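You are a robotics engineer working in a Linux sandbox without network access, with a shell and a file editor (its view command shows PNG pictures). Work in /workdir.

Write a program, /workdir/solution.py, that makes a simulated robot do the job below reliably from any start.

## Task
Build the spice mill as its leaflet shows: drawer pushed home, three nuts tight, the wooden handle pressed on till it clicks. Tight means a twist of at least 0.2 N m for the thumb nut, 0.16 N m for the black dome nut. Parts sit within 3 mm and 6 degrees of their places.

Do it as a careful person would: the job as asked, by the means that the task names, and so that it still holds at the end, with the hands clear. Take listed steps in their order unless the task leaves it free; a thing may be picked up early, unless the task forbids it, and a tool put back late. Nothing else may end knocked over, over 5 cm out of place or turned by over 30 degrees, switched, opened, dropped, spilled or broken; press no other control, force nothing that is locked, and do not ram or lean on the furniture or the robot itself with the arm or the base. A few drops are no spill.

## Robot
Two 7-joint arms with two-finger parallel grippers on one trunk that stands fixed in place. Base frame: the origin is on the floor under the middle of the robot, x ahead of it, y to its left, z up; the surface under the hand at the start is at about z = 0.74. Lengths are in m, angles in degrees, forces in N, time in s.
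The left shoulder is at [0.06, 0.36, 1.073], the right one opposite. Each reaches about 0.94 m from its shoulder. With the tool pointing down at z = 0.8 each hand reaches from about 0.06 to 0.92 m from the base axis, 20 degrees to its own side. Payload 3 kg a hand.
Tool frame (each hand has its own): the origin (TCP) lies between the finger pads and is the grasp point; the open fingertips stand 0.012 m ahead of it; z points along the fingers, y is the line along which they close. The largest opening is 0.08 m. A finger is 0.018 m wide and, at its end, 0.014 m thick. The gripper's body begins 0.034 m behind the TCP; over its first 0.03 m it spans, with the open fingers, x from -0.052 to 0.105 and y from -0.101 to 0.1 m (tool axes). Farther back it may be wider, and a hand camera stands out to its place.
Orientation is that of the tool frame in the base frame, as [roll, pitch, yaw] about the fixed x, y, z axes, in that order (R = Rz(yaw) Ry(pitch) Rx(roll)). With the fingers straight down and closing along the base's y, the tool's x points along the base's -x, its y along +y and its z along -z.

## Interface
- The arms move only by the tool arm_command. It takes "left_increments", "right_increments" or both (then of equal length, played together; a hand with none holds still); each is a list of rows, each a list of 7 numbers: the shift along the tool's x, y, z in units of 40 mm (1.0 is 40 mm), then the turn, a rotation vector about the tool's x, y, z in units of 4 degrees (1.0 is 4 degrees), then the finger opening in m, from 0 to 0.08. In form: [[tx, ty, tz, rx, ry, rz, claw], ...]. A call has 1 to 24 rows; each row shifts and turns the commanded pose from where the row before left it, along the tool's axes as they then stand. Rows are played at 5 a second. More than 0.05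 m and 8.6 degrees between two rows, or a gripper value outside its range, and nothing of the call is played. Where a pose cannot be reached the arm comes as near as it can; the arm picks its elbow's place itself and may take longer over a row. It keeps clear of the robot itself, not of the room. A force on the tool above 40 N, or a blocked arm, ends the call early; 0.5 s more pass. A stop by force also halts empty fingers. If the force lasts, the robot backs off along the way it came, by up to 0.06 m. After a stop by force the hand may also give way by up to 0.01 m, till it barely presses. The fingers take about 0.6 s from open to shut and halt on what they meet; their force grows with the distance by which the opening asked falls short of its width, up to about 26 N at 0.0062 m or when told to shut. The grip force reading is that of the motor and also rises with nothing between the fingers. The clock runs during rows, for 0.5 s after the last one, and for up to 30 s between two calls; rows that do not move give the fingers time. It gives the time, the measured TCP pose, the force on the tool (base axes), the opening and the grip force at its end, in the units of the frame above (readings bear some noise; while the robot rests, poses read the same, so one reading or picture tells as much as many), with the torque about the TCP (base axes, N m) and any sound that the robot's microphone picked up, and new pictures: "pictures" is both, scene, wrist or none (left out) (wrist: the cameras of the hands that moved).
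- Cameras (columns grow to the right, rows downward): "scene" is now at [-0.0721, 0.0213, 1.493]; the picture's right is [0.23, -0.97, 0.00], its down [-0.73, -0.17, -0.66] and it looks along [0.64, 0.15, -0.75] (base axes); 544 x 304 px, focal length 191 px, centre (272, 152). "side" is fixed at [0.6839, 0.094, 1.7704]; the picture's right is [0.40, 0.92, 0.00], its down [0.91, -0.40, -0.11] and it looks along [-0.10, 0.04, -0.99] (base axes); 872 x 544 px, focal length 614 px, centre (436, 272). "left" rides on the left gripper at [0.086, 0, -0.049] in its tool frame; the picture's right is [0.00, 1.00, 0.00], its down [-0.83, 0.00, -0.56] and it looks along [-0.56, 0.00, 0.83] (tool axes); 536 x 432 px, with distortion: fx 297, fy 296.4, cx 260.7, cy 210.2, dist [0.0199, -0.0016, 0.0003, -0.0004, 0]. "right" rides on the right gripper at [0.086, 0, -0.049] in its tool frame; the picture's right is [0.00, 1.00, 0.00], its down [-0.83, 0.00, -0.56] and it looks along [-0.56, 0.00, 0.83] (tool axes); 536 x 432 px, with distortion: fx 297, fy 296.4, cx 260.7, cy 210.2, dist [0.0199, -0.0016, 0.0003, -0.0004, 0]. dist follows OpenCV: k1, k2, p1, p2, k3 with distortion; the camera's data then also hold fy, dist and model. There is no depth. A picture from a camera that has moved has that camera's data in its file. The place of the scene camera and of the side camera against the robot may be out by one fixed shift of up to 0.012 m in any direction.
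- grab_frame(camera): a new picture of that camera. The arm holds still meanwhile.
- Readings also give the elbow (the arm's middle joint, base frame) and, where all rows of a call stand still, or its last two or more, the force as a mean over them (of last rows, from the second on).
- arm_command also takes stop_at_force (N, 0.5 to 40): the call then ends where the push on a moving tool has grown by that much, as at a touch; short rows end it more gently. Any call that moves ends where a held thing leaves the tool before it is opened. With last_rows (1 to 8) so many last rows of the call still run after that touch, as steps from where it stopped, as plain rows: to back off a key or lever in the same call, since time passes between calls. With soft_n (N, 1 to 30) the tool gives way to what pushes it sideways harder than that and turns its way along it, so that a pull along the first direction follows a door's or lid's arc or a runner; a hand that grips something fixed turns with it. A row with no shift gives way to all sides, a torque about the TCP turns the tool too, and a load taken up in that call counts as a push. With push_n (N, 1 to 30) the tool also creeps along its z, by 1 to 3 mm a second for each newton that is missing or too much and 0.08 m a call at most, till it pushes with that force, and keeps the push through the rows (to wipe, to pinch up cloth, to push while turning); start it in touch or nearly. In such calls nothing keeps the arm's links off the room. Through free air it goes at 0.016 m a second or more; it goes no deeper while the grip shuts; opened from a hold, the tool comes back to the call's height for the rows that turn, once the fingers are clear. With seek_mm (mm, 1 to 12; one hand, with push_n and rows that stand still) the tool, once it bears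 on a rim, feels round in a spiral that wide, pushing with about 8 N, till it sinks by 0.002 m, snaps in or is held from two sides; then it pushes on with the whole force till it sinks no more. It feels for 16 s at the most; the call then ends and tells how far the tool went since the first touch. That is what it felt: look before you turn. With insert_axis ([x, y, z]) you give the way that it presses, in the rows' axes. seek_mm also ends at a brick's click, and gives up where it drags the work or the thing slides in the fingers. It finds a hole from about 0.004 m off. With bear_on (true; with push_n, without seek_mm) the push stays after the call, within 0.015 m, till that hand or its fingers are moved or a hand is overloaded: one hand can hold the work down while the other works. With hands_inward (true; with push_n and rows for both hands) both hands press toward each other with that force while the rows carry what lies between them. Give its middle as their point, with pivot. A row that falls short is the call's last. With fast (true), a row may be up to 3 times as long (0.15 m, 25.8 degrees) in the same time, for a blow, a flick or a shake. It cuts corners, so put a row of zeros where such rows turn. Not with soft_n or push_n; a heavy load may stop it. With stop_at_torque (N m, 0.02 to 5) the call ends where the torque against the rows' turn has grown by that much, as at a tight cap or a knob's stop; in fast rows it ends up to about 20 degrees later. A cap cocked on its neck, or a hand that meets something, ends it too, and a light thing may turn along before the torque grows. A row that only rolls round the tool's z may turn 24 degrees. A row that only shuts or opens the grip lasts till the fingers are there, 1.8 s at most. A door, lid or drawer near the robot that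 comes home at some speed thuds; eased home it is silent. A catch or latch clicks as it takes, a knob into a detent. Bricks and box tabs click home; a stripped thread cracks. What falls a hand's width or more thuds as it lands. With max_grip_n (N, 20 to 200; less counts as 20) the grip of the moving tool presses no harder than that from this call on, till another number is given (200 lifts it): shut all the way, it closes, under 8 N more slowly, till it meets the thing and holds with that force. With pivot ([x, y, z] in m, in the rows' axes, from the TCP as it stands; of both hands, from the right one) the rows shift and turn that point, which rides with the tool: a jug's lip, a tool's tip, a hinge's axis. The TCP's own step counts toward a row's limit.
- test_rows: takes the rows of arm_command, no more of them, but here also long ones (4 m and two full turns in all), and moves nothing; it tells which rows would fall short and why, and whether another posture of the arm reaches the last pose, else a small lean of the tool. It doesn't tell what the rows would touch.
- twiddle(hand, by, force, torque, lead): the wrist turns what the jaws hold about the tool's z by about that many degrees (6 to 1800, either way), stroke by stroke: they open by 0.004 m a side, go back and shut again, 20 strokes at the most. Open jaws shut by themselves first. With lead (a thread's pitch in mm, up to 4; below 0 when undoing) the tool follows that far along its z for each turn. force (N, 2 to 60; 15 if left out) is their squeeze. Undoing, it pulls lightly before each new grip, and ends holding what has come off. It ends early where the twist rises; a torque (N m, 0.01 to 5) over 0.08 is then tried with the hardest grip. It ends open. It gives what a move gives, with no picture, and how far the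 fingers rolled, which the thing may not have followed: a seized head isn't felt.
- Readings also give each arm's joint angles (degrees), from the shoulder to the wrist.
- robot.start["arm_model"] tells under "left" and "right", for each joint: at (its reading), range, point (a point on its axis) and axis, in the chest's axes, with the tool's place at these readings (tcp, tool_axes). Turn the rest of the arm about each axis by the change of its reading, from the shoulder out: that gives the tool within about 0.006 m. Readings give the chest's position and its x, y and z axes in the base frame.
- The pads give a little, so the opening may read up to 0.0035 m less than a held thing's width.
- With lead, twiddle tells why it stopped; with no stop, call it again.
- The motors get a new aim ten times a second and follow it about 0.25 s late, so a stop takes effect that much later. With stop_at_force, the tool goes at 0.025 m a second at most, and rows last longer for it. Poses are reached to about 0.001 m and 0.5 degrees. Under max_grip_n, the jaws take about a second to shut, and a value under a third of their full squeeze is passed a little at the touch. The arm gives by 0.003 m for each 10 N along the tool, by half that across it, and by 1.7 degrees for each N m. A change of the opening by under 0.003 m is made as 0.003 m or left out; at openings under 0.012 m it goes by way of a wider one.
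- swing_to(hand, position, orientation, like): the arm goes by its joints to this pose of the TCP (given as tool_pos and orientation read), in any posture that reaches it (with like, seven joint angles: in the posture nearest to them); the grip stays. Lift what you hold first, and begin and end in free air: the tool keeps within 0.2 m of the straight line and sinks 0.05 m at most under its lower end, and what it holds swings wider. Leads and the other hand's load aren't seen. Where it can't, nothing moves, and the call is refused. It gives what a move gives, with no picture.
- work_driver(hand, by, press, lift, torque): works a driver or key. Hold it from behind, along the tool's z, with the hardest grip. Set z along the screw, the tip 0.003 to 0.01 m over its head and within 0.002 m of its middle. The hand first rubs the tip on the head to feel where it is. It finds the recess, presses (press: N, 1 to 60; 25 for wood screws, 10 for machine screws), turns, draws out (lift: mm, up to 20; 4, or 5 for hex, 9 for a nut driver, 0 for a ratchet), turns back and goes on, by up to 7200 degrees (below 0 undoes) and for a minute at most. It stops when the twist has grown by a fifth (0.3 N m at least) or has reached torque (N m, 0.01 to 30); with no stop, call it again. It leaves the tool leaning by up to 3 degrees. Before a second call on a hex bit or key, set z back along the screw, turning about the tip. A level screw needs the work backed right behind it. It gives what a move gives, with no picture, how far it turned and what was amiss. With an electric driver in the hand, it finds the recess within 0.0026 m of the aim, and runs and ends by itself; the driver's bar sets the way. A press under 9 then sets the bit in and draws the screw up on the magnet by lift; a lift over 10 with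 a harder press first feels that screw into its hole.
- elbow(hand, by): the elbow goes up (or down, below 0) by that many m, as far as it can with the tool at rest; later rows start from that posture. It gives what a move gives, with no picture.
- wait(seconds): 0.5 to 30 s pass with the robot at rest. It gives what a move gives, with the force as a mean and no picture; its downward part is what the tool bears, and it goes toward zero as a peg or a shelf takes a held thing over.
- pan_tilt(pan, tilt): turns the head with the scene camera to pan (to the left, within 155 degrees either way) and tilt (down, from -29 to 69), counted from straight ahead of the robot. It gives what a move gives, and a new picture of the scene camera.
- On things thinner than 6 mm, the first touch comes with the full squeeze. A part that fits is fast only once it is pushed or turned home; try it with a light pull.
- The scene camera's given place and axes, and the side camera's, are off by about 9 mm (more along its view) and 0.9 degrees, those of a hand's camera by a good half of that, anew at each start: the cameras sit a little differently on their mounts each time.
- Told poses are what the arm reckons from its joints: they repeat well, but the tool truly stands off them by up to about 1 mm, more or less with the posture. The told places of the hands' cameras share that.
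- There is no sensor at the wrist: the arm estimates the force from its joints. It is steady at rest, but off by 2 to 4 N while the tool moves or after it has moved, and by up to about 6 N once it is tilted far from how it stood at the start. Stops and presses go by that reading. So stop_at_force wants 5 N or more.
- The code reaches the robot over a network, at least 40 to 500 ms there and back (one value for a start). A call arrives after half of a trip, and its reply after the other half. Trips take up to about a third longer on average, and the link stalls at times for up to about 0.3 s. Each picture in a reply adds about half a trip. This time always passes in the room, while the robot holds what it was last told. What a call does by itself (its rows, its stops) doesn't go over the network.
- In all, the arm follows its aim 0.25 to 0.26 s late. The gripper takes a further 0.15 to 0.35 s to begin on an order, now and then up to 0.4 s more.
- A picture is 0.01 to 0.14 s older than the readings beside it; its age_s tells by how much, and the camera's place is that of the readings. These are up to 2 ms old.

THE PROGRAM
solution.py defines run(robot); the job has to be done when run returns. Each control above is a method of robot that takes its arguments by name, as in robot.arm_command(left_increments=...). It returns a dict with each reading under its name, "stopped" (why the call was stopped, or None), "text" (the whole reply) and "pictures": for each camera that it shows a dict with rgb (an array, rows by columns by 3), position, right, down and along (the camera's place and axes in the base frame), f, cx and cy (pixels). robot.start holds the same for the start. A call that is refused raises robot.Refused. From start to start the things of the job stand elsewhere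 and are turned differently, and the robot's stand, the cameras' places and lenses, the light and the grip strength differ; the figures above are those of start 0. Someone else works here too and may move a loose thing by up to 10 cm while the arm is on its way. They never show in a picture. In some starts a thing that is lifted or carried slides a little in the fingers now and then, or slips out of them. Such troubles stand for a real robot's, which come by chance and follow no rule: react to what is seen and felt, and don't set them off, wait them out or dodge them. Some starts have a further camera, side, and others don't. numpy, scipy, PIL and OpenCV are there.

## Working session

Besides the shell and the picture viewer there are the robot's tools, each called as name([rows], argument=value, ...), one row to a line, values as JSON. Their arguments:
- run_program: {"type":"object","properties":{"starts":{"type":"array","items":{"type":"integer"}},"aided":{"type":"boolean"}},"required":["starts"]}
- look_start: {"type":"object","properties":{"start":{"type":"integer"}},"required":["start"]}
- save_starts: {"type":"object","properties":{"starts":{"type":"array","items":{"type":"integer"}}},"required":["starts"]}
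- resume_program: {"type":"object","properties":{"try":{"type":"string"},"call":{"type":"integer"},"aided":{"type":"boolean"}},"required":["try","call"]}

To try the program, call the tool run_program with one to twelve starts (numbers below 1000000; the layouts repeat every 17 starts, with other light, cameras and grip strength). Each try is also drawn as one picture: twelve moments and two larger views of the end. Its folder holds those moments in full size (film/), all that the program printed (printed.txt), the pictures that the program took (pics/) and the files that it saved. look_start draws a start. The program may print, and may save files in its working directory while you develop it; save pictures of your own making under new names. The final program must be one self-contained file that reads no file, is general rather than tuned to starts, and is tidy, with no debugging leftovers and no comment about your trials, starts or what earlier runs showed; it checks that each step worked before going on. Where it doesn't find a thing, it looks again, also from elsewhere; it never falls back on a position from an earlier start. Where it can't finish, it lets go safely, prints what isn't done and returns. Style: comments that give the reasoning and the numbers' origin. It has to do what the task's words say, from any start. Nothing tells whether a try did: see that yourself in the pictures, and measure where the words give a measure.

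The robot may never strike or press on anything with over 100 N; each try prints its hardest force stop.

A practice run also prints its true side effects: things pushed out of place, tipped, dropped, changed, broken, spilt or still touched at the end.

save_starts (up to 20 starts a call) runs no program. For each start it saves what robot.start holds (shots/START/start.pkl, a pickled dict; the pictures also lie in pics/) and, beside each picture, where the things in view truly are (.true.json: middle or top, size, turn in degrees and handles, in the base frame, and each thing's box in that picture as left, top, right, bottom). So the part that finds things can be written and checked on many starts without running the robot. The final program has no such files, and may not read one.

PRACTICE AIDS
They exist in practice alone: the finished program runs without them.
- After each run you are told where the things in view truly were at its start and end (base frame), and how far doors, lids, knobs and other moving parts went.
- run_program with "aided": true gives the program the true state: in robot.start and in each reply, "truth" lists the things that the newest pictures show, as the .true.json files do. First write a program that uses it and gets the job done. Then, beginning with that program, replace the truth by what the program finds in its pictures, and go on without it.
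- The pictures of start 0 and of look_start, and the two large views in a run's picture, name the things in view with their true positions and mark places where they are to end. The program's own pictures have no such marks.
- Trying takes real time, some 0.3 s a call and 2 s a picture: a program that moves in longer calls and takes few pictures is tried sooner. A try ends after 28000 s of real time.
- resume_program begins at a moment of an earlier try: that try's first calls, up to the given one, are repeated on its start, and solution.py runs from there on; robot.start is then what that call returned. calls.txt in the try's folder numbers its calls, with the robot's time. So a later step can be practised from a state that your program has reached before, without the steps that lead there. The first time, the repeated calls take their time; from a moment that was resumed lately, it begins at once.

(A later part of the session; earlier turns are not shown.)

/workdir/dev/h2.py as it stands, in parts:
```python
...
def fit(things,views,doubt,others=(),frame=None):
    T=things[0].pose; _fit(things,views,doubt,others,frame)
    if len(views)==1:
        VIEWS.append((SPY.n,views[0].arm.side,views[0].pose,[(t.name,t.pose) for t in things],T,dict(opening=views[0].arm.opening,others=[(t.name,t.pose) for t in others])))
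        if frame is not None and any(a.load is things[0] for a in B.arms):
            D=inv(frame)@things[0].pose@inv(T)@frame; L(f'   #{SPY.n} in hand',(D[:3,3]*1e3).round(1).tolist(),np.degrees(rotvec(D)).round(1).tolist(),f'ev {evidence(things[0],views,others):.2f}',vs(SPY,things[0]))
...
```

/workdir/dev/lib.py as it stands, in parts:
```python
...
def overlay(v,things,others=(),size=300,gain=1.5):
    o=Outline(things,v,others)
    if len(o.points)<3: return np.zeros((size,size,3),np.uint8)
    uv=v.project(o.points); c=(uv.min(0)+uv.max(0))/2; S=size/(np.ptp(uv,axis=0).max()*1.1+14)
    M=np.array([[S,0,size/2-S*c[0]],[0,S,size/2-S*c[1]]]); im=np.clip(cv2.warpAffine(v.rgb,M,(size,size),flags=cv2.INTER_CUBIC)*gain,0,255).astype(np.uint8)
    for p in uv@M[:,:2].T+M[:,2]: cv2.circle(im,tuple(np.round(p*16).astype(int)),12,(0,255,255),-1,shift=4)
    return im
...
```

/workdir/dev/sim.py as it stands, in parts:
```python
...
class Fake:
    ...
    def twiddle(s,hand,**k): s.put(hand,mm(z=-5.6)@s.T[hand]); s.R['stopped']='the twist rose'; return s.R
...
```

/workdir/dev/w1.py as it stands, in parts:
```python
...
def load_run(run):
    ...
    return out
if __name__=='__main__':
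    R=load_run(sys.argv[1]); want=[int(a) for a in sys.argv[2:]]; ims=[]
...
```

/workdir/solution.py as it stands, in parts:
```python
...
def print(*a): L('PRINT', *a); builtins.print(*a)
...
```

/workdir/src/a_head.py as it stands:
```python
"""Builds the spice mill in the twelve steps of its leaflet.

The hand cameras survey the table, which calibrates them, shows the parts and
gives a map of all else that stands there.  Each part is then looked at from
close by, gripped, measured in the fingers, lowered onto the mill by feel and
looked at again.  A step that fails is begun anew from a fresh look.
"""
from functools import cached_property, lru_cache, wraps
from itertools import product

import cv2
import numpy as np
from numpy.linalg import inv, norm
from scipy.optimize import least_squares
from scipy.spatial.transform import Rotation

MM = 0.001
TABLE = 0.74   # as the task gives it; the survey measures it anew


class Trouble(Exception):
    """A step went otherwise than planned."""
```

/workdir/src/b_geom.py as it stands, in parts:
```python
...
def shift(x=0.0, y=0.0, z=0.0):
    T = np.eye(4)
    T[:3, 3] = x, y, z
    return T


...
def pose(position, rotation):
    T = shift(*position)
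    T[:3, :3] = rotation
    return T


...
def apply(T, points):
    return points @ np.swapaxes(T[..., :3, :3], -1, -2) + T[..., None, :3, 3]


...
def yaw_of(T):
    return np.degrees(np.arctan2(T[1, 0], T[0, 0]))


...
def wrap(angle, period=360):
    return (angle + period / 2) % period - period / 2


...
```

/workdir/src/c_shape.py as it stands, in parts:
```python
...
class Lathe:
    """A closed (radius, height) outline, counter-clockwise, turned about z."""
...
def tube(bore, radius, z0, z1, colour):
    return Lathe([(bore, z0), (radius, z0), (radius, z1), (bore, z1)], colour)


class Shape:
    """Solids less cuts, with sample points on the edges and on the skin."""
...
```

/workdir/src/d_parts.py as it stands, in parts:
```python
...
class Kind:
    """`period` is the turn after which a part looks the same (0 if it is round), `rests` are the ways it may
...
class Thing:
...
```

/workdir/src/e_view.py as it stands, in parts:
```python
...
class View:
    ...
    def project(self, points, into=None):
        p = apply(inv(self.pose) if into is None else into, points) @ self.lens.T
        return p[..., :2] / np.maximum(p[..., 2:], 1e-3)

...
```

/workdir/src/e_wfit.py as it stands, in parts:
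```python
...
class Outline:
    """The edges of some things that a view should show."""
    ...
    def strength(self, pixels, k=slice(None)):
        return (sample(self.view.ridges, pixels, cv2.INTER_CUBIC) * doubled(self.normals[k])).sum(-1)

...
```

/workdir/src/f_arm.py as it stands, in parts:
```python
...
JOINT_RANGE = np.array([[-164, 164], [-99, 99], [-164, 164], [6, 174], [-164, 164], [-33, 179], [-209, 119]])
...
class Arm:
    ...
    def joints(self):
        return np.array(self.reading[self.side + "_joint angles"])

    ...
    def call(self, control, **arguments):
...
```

View /workdir/pics/w1.png

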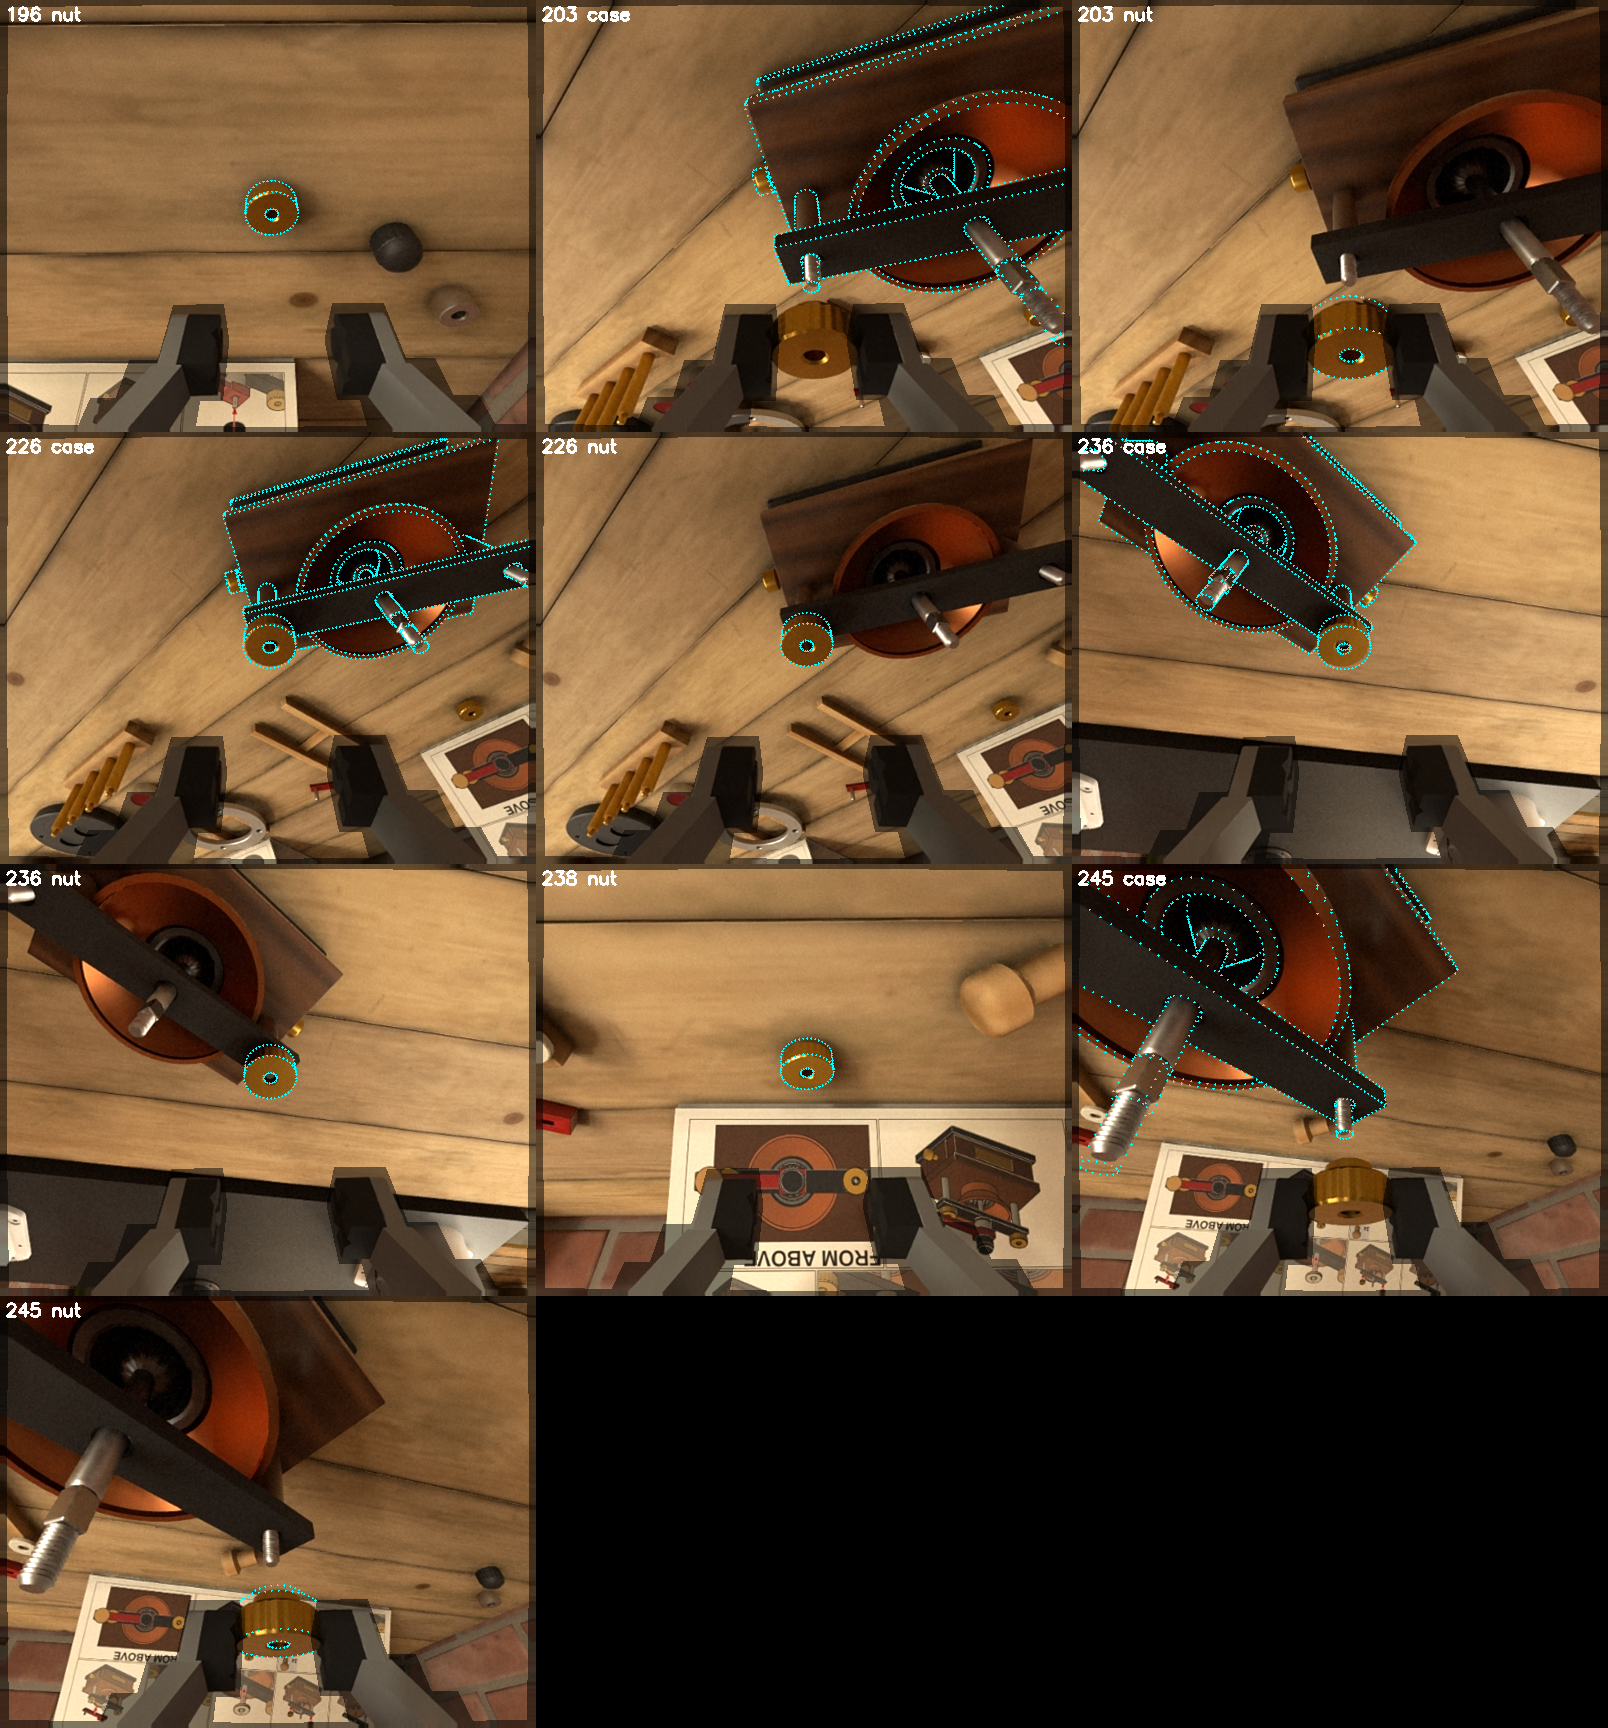

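```bash
cd /workdir/dev && cat > q.py <<'E'
exec(open('w1.py').read().split("if __name__")[0])
R=load_run('029'); ims=[]; done=set()
for n,v,things,others,T0 in R:
    if n in (277,300,311,316,327,349,362,449) and n not in done and things[0].name=='case':
        done.add(n); C=things[0].pose
        uv=v.project(apply(C,np.array([[0,0,.135]])))[0]; S=3.0
        M=np.array([[S,0,200-S*uv[0]],[0,S,220-S*uv[1]]]); im=np.clip(cv2.warpAffine(v.rgb,M,(400,440),flags=cv2.INTER_CUBIC)*1.6,0,255).astype(np.uint8)
        cv2.putText(im,f'{n} cam yaw in case {yaw_of(inv(C)@v.pose):.0f}',(5,20),0,.6,(255,255,255),2); ims.append(im)
cv2.imwrite('/workdir/pics/q.png',np.vstack([np.hstack(ims[:4]),np.hstack(ims[4:])])[...,::-1])
E
python q.py; sed -n 308,318p ../runs/029_start4/calls.txt
```

```text
308 944.3 s arm_command
309 949.3 s swing_to
310 950.6 s swing_to
311 951.1 s grab_frame
312 953.0 s arm_command
313 957.2 s arm_command
314 958.6 s arm_command
315 961.1 s arm_command
316 961.6 s grab_frame
317 962.6 s grab_frame
318 967.1 s swing_to
```

View /workdir/pics/q.png

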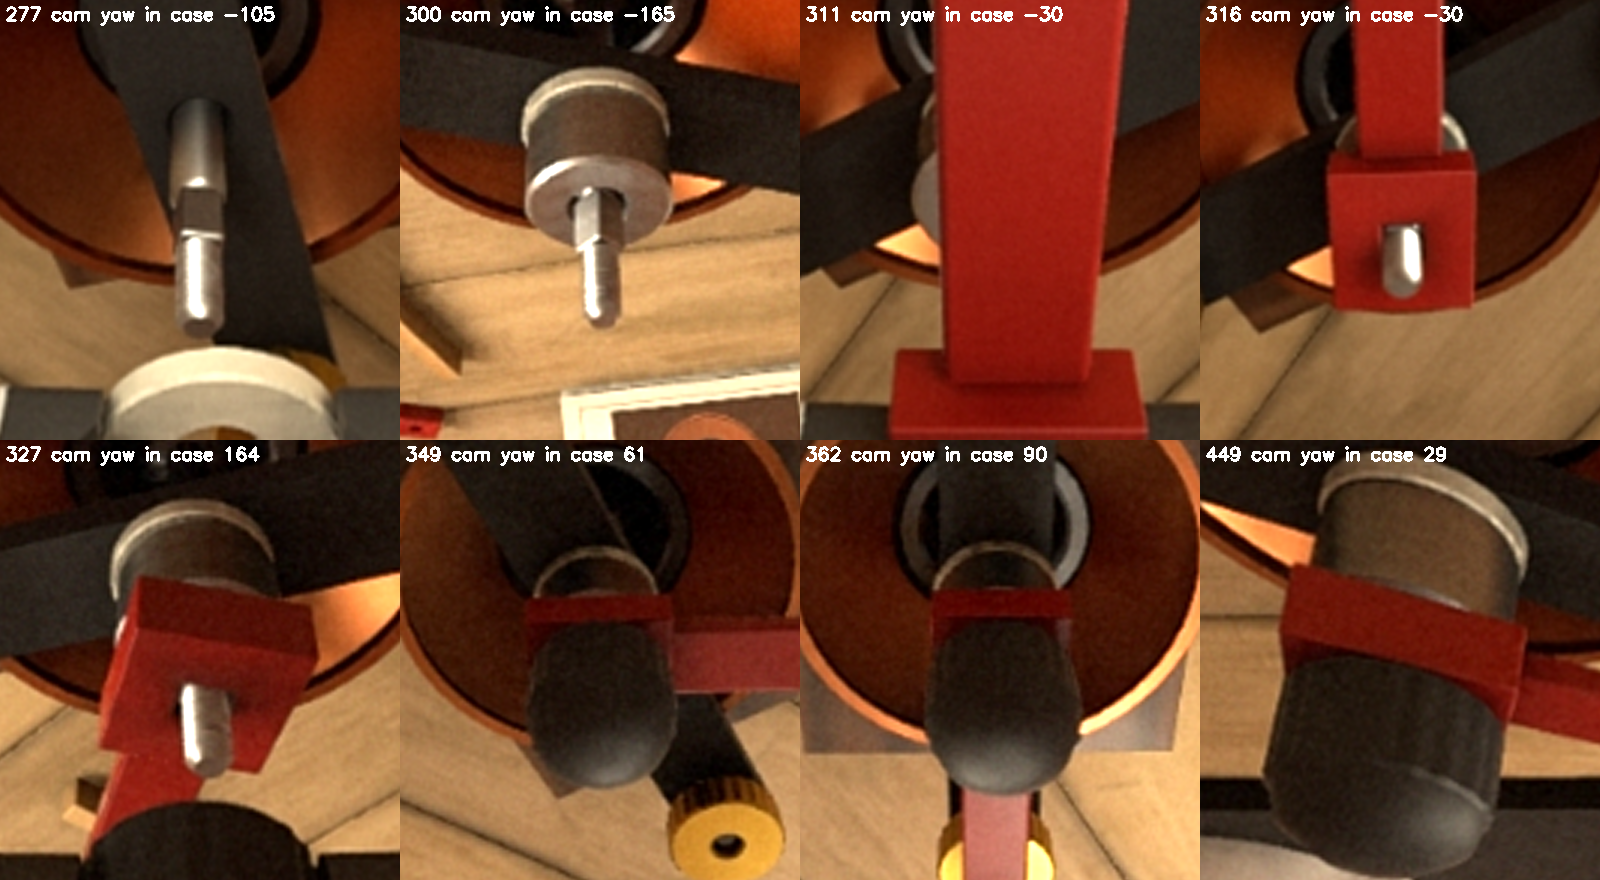

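```bash
cd /workdir
cat > dev/t18.py <<'E'
def yaws(robot):
    t={x['name']:x for x in robot.grab_frame(camera='left')['truth']}
    return [(t[n]['yaw'],t[n]['tilt'],t[n]['centre'][2]) if n in t else None for n in('black dome nut','mill spindle','red crank')]
def run(robot):
    a=Arm(robot,'left'); print(a.joints,a.opening,yaws(robot))
    a.claw=a.opening
    def rep(tag):
        R=a.reading; print(tag,'tq',R['left_ft_torque'][2],'Rf',R['right_contact_force'],yaws(robot))
    def roll(d,**k): a.call('arm_command',left_increments=[[0,0,d/360/40,0,0,d/4,a.claw]]+[[0]*6+[a.claw]]*2,**k)
    room=a.joints[6]; sgn=a.signs[6]
    back=(room-JOINT_RANGE[6,0]-15) if sgn>0 else (JOINT_RANGE[6,1]-15-room)
    n=int(min(back,200)//20); a.call('arm_command',left_increments=[[0,0,0,0,0,-5,a.claw]]*max(n,0)+[[0]*6+[a.claw]])
    a.claw=0.0; a.call('arm_command',left_increments=[[0]*7]*8,max_grip_n=200); rep('grip')
    tot=0
    for d in [20]*4+[8]*2+[4]*16+[8]*6:
        roll(d); tot+=d; rep(tot)
E
cat src/a_head.py src/b_geom.py src/c_shape.py src/d_parts.py src/e_view.py src/f_arm.py dev/t18.py > solution.py
```

```text
(no output)
```

resume_program(try="029_start4", call=345, aided=true)

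```text
start 4: the program ran to its end; ended at 1223 s after 60 calls; force stops 0; side effects: ml crank is still touched; ml top is still touched; picture: runs/030_start4/film.png
truly, at the start (base frame, m): mill case middle [0.484, 0.02, 0.802], turned -120.0 degrees; mill drawer middle [0.44, -0.174, 0.758], turned -59.0 degrees; grinding ring middle [0.623, 0.046, 0.751], turned -143.0 degrees; mill spindle middle [0.445, 0.212, 0.792], turned -26.0 degrees; copper hopper middle [0.569, 0.223, 0.76], turned -116.0 degrees; bridge bar middle [0.616, -0.161, 0.758], turned -81.0 degrees; nylon washer middle [0.725, -0.115, 0.756], turned -81.0 degrees; steel collar middle [0.724, 0.455, 0.748], turned -14.0 degrees; red crank middle [0.784, -0.188, 0.751], turned -120.0 degrees; thumb nut middle [0.642, 0.329, 0.747], turned -89.0 degrees; thumb nut middle [0.75, 0.015, 0.747], turned -37.0 degrees; black dome nut middle [0.67, 0.402, 0.751], turned -59.0 degrees; wooden crank handle middle [0.702, 0.098, 0.753], turned 118.0 degrees; spindle holder middle [0.505, 0.35, 0.749], turned -90.0 degrees; brass post middle [0.5, -0.319, 0.787], turned -90.0 degrees; mill parts rest middle [0.67, -0.153, 0.747], turned -81.0 degrees
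truly, at the end (base frame, m): mill case middle [0.482, 0.02, 0.802], turned -120.0 degrees; mill drawer middle [0.467, -0.006, 0.77], turned -120.0 degrees; grinding ring middle [0.482, 0.02, 0.807], turned -97.0 degrees; mill spindle middle [0.482, 0.02, 0.843], turned -68.0 degrees; copper hopper middle [0.482, 0.02, 0.824], turned -130.0 degrees; bridge bar middle [0.482, 0.021, 0.849], turned 61.0 degrees; nylon washer middle [0.482, 0.021, 0.855], turned -53.0 degrees; steel collar middle [0.482, 0.02, 0.865], turned -105.0 degrees; red crank middle [0.502, -0.013, 0.884], turned -59.0 degrees; thumb nut middle [0.451, -0.034, 0.86], turned -153.0 degrees; thumb nut middle [0.513, 0.075, 0.86], turned -44.0 degrees; black dome nut middle [0.482, 0.02, 0.894], turned -113.0 degrees; wooden crank handle middle [0.702, 0.098, 0.753], turned 118.0 degrees; mill parts rest middle [0.67, -0.153, 0.747], turned -81.0 degrees; brass post middle [0.5, -0.319, 0.787], turned -90.0 degrees; red tealight middle [0.585, -0.34, 0.748], turned -90.0 degrees
50.0, 0, 0.895), (-68.0, 0, 0.843), (-59.0, 0, 0.884)]
40 tq -0.21 Rf [-3.9, 3.0, 4.2] [(30.0, 0, 0.895), (-68.0, 0, 0.843), (-58.0, 0, 0.884)]
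60 tq -0.14 Rf [-4.1, 3.1, 4.2] [(10.0, 0, 0.895), (-68.0, 0, 0.843), (-58.0, 0, 0.884)]
80 tq -0.11 Rf [-4.0, 2.9, 4.1] [(-10.0, 0, 0.895), (-68.0, 0, 0.843), (-58.0, 0, 0.884)]
88 tq -0.2 Rf [-4.0, 3.0, 4.2] [(-18.0, 0, 0.895), (-68.0, 0, 0.843), (-58.0, 0, 0.884)]
96 tq -0.17 Rf [-4.1, 2.9, 4.2] [(-26.0, 0, 0.895), (-68.0, 0, 0.843), (-58.0, 0, 0.884)]
100 tq -0.15 Rf [-4.1, 3.1, 4.2] [(-30.0, 0, 0.895), (-68.0, 0, 0.843), (-58.0, 0, 0.884)]
104 tq -0.12 Rf [-4.0, 3.0, 4.2] [(-34.0, 0, 0.895), (-68.0, 0, 0.843), (-58.0, 0, 0.884)]
108 tq -0.05 Rf [-4.1, 3.0, 4.0] [(-38.0, 0, 0.895), (-68.0, 0, 0.843), (-58.0, 0, 0.884)]
112 tq -0.13 Rf [-4.0, 3.0, 4.2] [(-42.0, 0, 0.895), (-68.0, 0, 0.843), (-58.0, 0, 0.884)]
116 tq -0.01 Rf [-4.3, 2.9, 4.1] [(-46.0, 0, 0.895), (-68.0, 0, 0.843), (-59.0, 0, 0.884)]
120 tq -0.13 Rf [-4.1, 2.9, 4.3] [(-50.0, 0, 0.895), (-67.0, 0, 0.843), (-58.0, 0, 0.884)]
124 tq -0.15 Rf [-4.1, 3.1, 4.2] [(-54.0, 0, 0.895), (-67.0, 0, 0.843), (-58.0, 0, 0.884)]
128 tq -0.18 Rf [-4.1, 3.0, 4.2] [(-58.0, 0, 0.895), (-68.0, 0, 0.843), (-59.0, 0, 0.884)]
132 tq -0.14 Rf [-4.1, 2.9, 4.2] [(-62.0, 0, 0.895), (-68.0, 0, 0.843), (-58.0, 0, 0.884)]
136 tq -0.11 Rf [-4.1, 3.0, 4.1] [(-66.0, 0, 0.895), (-68.0, 0, 0.843), (-59.0, 0, 0.884)]
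140 tq -0.07 Rf [-4.1, 3.0, 4.1] [(-70.0, 0, 0.895), (-68.0, 0, 0.843), (-59.0, 0, 0.884)]
144 tq -0.1 Rf [-4.1, 3.1, 4.1] [(-74.0, 0, 0.895), (-68.0, 0, 0.843), (-59.0, 0, 0.884)]
148 tq 0.04 Rf [-4.3, 3.0, 4.1] [(-78.0, 0, 0.895), (-68.0, 0, 0.843), (-59.0, 0, 0.884)]
152 tq -0.05 Rf [-4.2, 2.9, 4.3] [(-82.0, 0, 0.895), (-68.0, 0, 0.843), (-59.0, 0, 0.884)]
156 tq -0.06 Rf [-4.1, 2.9, 4.1] [(-86.0, 0, 0.895), (-68.0, 0, 0.843), (-59.0, 0, 0.884)]
160 tq -0.04 Rf [-4.8, 2.7, 4.1] [(-90.0, 0, 0.894), (-68.0, 0, 0.843), (-59.0, 0, 0.884)]
168 tq 0.1 Rf [-5.7, 2.1, 4.2] [(-98.0, 0, 0.894), (-69.0, 0, 0.843), (-59.0, 0, 0.884)]
176 tq 0.24 Rf [-6.3, 2.0, 4.6] [(-105.0, 0, 0.894), (-69.0, 0, 0.843), (-59.0, 0, 0.884)]
184 tq 0.07 Rf [-6.7, 1.6, 4.7] [(-114.0, 0, 0.894), (-69.0, 0, 0.843), (-59.0, 0, 0.884)]
192 tq 0.3 Rf [-7.7, 0.4, 5.1] [(-115.0, 0, 0.894), (-70.0, 0, 0.843), (-60.0, 0, 0.884)]
200 tq 0.12 Rf [-5.2, 1.5, 4.3] [(-114.0, 0, 0.894), (-69.0, 0, 0.843), (-59.0, 0, 0.884)]
208 tq -0.03 Rf [-1.8, 1.5, 2.7] [(-113.0, 0, 0.894), (-68.0, 0, 0.843), (-59.0, 0, 0.884)]
```

```bash
cd /workdir
cat > dev/t18.py <<'E'
def yaws(robot):
    t={x['name']:x for x in robot.grab_frame(camera='left')['truth']}
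    return [(t[n]['yaw'],t[n]['tilt'],t[n]['centre'][2]) if n in t else None for n in('black dome nut','mill spindle','red crank')]
def run(robot):
    a=Arm(robot,'left'); print(a.joints,a.opening,yaws(robot))
    a.call('twiddle',hand='left',by=1080,lead=1,force=30,torque=0.25); print(a.reading['text'][:700]); print(yaws(robot))
E
cat src/a_head.py src/b_geom.py src/c_shape.py src/d_parts.py src/e_view.py src/f_arm.py dev/t18.py > solution.py
```

```text
(no output)
```

resume_program(try="029_start4", call=345, aided=true)

```text
start 4: the program ran to its end; ended at 1188 s after 3 calls; force stops 0; side effects: none; picture: runs/031_start4/film.png
truly, at the start (base frame, m): mill case middle [0.484, 0.02, 0.802], turned -120.0 degrees; mill drawer middle [0.44, -0.174, 0.758], turned -59.0 degrees; grinding ring middle [0.623, 0.046, 0.751], turned -143.0 degrees; mill spindle middle [0.445, 0.212, 0.792], turned -26.0 degrees; copper hopper middle [0.569, 0.223, 0.76], turned -116.0 degrees; bridge bar middle [0.616, -0.161, 0.758], turned -81.0 degrees; nylon washer middle [0.725, -0.115, 0.756], turned -81.0 degrees; steel collar middle [0.724, 0.455, 0.748], turned -14.0 degrees; red crank middle [0.784, -0.188, 0.751], turned -120.0 degrees; thumb nut middle [0.642, 0.329, 0.747], turned -89.0 degrees; thumb nut middle [0.75, 0.015, 0.747], turned -37.0 degrees; black dome nut middle [0.67, 0.402, 0.751], turned -59.0 degrees; wooden crank handle middle [0.702, 0.098, 0.753], turned 118.0 degrees; spindle holder middle [0.505, 0.35, 0.749], turned -90.0 degrees; brass post middle [0.5, -0.319, 0.787], turned -90.0 degrees; mill parts rest middle [0.67, -0.153, 0.747], turned -81.0 degrees
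truly, at the end (base frame, m): mill case middle [0.482, 0.02, 0.802], turned -120.0 degrees; mill drawer middle [0.467, -0.006, 0.77], turned -120.0 degrees; grinding ring middle [0.482, 0.02, 0.807], turned -97.0 degrees; mill spindle middle [0.482, 0.021, 0.843], turned -66.0 degrees; copper hopper middle [0.482, 0.02, 0.824], turned -130.0 degrees; bridge bar middle [0.482, 0.021, 0.849], turned 61.0 degrees; nylon washer middle [0.482, 0.021, 0.855], turned -53.0 degrees; steel collar middle [0.482, 0.021, 0.865], turned -105.0 degrees; red crank middle [0.502, -0.013, 0.883], turned -59.0 degrees; thumb nut middle [0.451, -0.034, 0.86], turned -153.0 degrees; thumb nut middle [0.513, 0.075, 0.86], turned -44.0 degrees; black dome nut middle [0.482, 0.021, 0.894], turned -112.0 degrees; wooden crank handle middle [0.702, 0.098, 0.753], turned 118.0 degrees; mill parts rest middle [0.67, -0.153, 0.747], turned -81.0 degrees; brass post middle [0.5, -0.319, 0.787], turned -90.0 degrees; red tealight middle [0.585, -0.34, 0.748], turned -90.0 degrees
[ -18.1   25.2   57.1  127.3  -32.1   43.1 -206.9] 0.0391 [(69.0, 0, 0.895), (-67.0, 0, 0.843), (-59.0, 0, 0.884)]
t: 1187.3
left_tool_pos: [0.4826, 0.0214, 0.899]
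left_orientation: [-179.5, -0.2, 70.1]
left_contact_force: [0.3, 0.3, -0.9]
left_mean force: [0.19, 0.35, -0.86]
left_ft_torque: [-0.07, -0.02, -0.09]
left_gripper_width: 0.0393
left_finger_force: 0.0
left_joint angles: [7.7, 16.1, 30.8, 128.3, -13.2, 39.1, -61.9]
left_elbow: [0.2081, 0.2971, 1.357]
right_tool_pos: [0.5313, -0.0546, 0.8725]
right_orientation: [-179.7, 80.0, -57.0]
right_contact_force: [-2.8, 2.2, 3.4]
right_mean force: [-2.9, 2.3, 3.44]
right_ft_torque: [-0.71, -0.49, 0.0]
right_gripper_width: 0.0195
right_finger_force: 0.1
right_joint angles: [3.9, 41.3, 10.0, 106.2, 63.1, 87.8, -147.2]
right_elbow: [0.3278, -0.3269, 1.2572]

[(-112.0, 0, 0.894), (-66.0, 0, 0.843), (-59.0, 1, 0.883)]
```

```bash
cd /workdir
cat > dev/t18.py <<'E'
def yaws(robot):
    t={x['name']:x for x in robot.grab_frame(camera='left')['truth']}
    d,s,c=(t[n]['yaw'] for n in('black dome nut','mill spindle','red crank'))
    return f'd-s {wrap(d-s):.0f} s-c {wrap(s-c,90):.0f} c {c:.0f}'
def run(robot):
    a=Arm(robot,'left'); push=np.array([-.857,-.515,0])
    def rep(tag):
        R=a.reading; print(tag,'wr',R['left_ft_torque'][2],f"fork {np.dot(R['right_mean force'],push)*.0835:.3f}",yaws(robot))
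    a.call('wait',seconds=1); rep('zero')
    a.call('twiddle',hand='left',by=1080,lead=1,force=30,torque=0.05); print(a.reading['stopped'],a.reading.get('fingers rolled'),[k for k in a.reading if 'left' not in k and 'right' not in k],a.joints[6]); rep('tw')
    a.claw=a.opening
    def roll(d,**k): a.call('arm_command',left_increments=[[0,0,d/360/40,0,0,d/4,a.claw]]+[[0]*6+[a.claw]]*3,**k)
    if a.joints[6]<-130: a.call('arm_command',left_increments=[[0,0,0,0,0,-5,a.claw]]*4+[[0]*6+[a.claw]])
    a.claw=0.0; a.call('arm_command',left_increments=[[0]*7]*8); rep('grip')
    for k in range(11): roll(3); rep(3*k+3)
    for k in range(5): roll(-3); rep('back')
    a.claw=.036; a.call('arm_command',left_increments=[[0]*6+[a.claw]]*8); rep('open')
E
cat src/a_head.py src/b_geom.py src/c_shape.py src/d_parts.py src/e_view.py src/f_arm.py dev/t18.py > solution.py
```

```text
(no output)
```

resume_program(try="029_start4", call=345, aided=true)

```text
start 4: the program ran to its end; ended at 1243 s after 41 calls; force stops 0; side effects: none; picture: runs/032_start4/film.png
truly, at the start (base frame, m): mill case middle [0.484, 0.02, 0.802], turned -120.0 degrees; mill drawer middle [0.44, -0.174, 0.758], turned -59.0 degrees; grinding ring middle [0.623, 0.046, 0.751], turned -143.0 degrees; mill spindle middle [0.445, 0.212, 0.792], turned -26.0 degrees; copper hopper middle [0.569, 0.223, 0.76], turned -116.0 degrees; bridge bar middle [0.616, -0.161, 0.758], turned -81.0 degrees; nylon washer middle [0.725, -0.115, 0.756], turned -81.0 degrees; steel collar middle [0.724, 0.455, 0.748], turned -14.0 degrees; red crank middle [0.784, -0.188, 0.751], turned -120.0 degrees; thumb nut middle [0.642, 0.329, 0.747], turned -89.0 degrees; thumb nut middle [0.75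, 0.015, 0.747], turned -37.0 degrees; black dome nut middle [0.67, 0.402, 0.751], turned -59.0 degrees; wooden crank handle middle [0.702, 0.098, 0.753], turned 118.0 degrees; spindle holder middle [0.505, 0.35, 0.749], turned -90.0 degrees; brass post middle [0.5, -0.319, 0.787], turned -90.0 degrees; mill parts rest middle [0.67, -0.153, 0.747], turned -81.0 degrees
truly, at the end (base frame, m): mill case middle [0.482, 0.02, 0.802], turned -120.0 degrees; mill drawer middle [0.467, -0.006, 0.77], turned -120.0 degrees; grinding ring middle [0.483, 0.02, 0.807], turned -97.0 degrees; mill spindle middle [0.482, 0.02, 0.843], turned -55.0 degrees; copper hopper middle [0.482, 0.02, 0.824], turned -130.0 degrees; bridge bar middle [0.482, 0.021, 0.849], turned 61.0 degrees; nylon washer middle [0.482, 0.021, 0.855], turned -53.0 degrees; steel collar middle [0.483, 0.02, 0.865], turned -105.0 degrees; red crank middle [0.503, -0.013, 0.883], turned -58.0 degrees; thumb nut middle [0.451, -0.034, 0.86], turned -153.0 degrees; thumb nut middle [0.514, 0.075, 0.86], turned -44.0 degrees; black dome nut middle [0.482, 0.02, 0.894], turned -100.0 degrees; wooden crank handle middle [0.702, 0.098, 0.753], turned 118.0 degrees; mill parts rest middle [0.67, -0.153, 0.747], turned -81.0 degrees; red tealight middle [0.585, -0.34, 0.748], turned -90.0 degrees; brass post middle [0.5, -0.363, 0.787], turned -90.0 degrees
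zero wr -0.11 fork 0.160 d-s 136 s-c -8 c -59
the twist at the wrist rose to the torque asked for 162.0 ['stopped', 'text', 't', 'chest position', 'chest axes', 'head pan, tilt', 'fingers rolled', 'strokes', 'truth', 'pictures'] -150.3
tw wr -0.14 fork 0.136 d-s -34 s-c -7 c -59
grip wr -0.15 fork 0.140 d-s -34 s-c -7 c -59
3 wr -0.11 fork 0.205 d-s -34 s-c -10 c -59
6 wr 0.04 fork 0.371 d-s -37 s-c -9 c -60
9 wr 0.19 fork 0.402 d-s -40 s-c -9 c -60
12 wr 0.27 fork 0.400 d-s -43 s-c -9 c -60
15 wr 0.25 fork 0.427 d-s -46 s-c -9 c -60
18 wr 0.35 fork 0.477 d-s -45 s-c -10 c -60
21 wr 0.23 fork 0.421 d-s -45 s-c -10 c -60
24 wr 0.12 fork 0.363 d-s -45 s-c -9 c -60
27 wr 0.03 fork 0.311 d-s -45 s-c -9 c -60
30 wr -0.03 fork 0.204 d-s -45 s-c -10 c -59
33 wr 0.12 fork 0.275 d-s -45 s-c -9 c -60
back wr 0.02 fork 0.050 d-s -45 s-c -8 c -59
back wr -0.03 fork 0.049 d-s -45 s-c -5 c -59
back wr -0.03 fork 0.050 d-s -45 s-c -2 c -59
back wr -0.08 fork 0.047 d-s -46 s-c 2 c -59
back wr -0.11 fork 0.047 d-s -45 s-c 4 c -59
open wr -0.11 fork 0.046 d-s -45 s-c 3 c -58
```

```bash
cd /workdir
cd dev && cat > m4.py <<'E'
# refit of part sizes on close-ups of known height
exec(open('w1.py').read().split("if __name__")[0])
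R=load_run('029')
def cases(name,ns):
    out=[]
    for n,v,things,others,T0 in R:
        if things[0].name==name and n in ns:
            T=things[0].pose.copy(); z=ns[n]
            if z is not None: T=shift(*T[:2,3],TABLE+z*MM)
            out.append((v,T,[o for o in others if o.name!=name],z))
    return out
def score(make,p,C):
    K=Kind('x',make(*p),0); s=[]
    for v,T,others,z in C:
        t=Thing(K,T); fit([t],[v],(1.5,1.5,0 if z is not None else 1.5,0,0,0),others)
        o=Outline([t],v,others); s.append(np.clip(o.strength(v.project(o.points)[None])[0],0,1)@o.weights/o.weights.sum())
    return np.mean(s)
def tune(name,make,p,ns):
    C=cases(name,ns); p=np.array(p,float); best=s0=score(make,p,C)
    for step in .8,.4,.2:
        for rep in range(2):
            for i in range(len(p)):
                for d in(step,-step):
                    q=p.copy(); q[i]+=d; s=score(make,q,C)
                    if s>best: best,p=s,q; break
    print(name,len(C),p.round(1),f'{s0:.3f}->{best:.3f}',flush=True)
J={
'nut':(lambda R,h,n,b,r:Shape([Lathe([(b,0),(r,0),(r,n),(R,n),(R,h),(b,h)],'brass')]),(13.3,15,4,3.3,8.8),{196:0,238:0,203:None,245:None,226:118.6,236:113,256:118.6,266:113}),
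'ring':(lambda R,h,b:Shape([tube(b,R,0,h,'iron')]),(23,22,17),{126:0,134:None,139:56}),
'washer':(lambda R,h,b:Shape([tube(b,R,0,h,'white')]),(13,4,4.4),{270:14,277:None,283:113}),
'collar':(lambda R,h,b:Shape([tube(b,R,0,h-.5,None),tube(b,R,h-.5,h,'steel')]),(12.3,15,4.4),{287:0,295:None,300:117}),
}
for k in sys.argv[1:]: tune(k,*J[k])
E
export OMP_NUM_THREADS=1 OPENBLAS_NUM_THREADS=1; (python m4.py nut > /tmp/a.txt 2>&1 & python m4.py ring washer collar > /tmp/b.txt 2>&1; wait; cat /tmp/a.txt /tmp/b.txt)
```

```text
nut 8 [12.7 15.6  5.2  4.1  7.2] 0.688->0.775
ring 3 [23.  20.4 17.2] 0.668->0.776
washer 3 [13.2  4.2  5.2] 0.761->0.838
collar 3 [12.3 16.6  4.8] 0.703->0.715
```

```bash
cd /workdir/dev && cat > q.py <<'E'
exec(open('m4.py').read().split("for k in sys.argv")[0])
ims=[]
for name,p,ns in(('nut',(13,15,5.2,4,7.5),{196:0,203:None,245:None,236:113}),('ring',(23,21,17),{126:0,134:None,139:56}),('washer',(13,4,5),{277:None})):
    K=Kind('x',J[name][0](*p),0)
    for v,T,others,z in cases(name,ns):
        t=Thing(K,T); fit([t],[v],(1.5,1.5,0 if z is not None else 1.5,0,0,0),others); ims.append(overlay(v,[t],others,400,1.7))
cv2.imwrite('/workdir/pics/q.png',np.vstack([np.hstack(ims[:4]),np.hstack(ims[4:])])[...,::-1])
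E
python q.py
```

```text
(no output)
```

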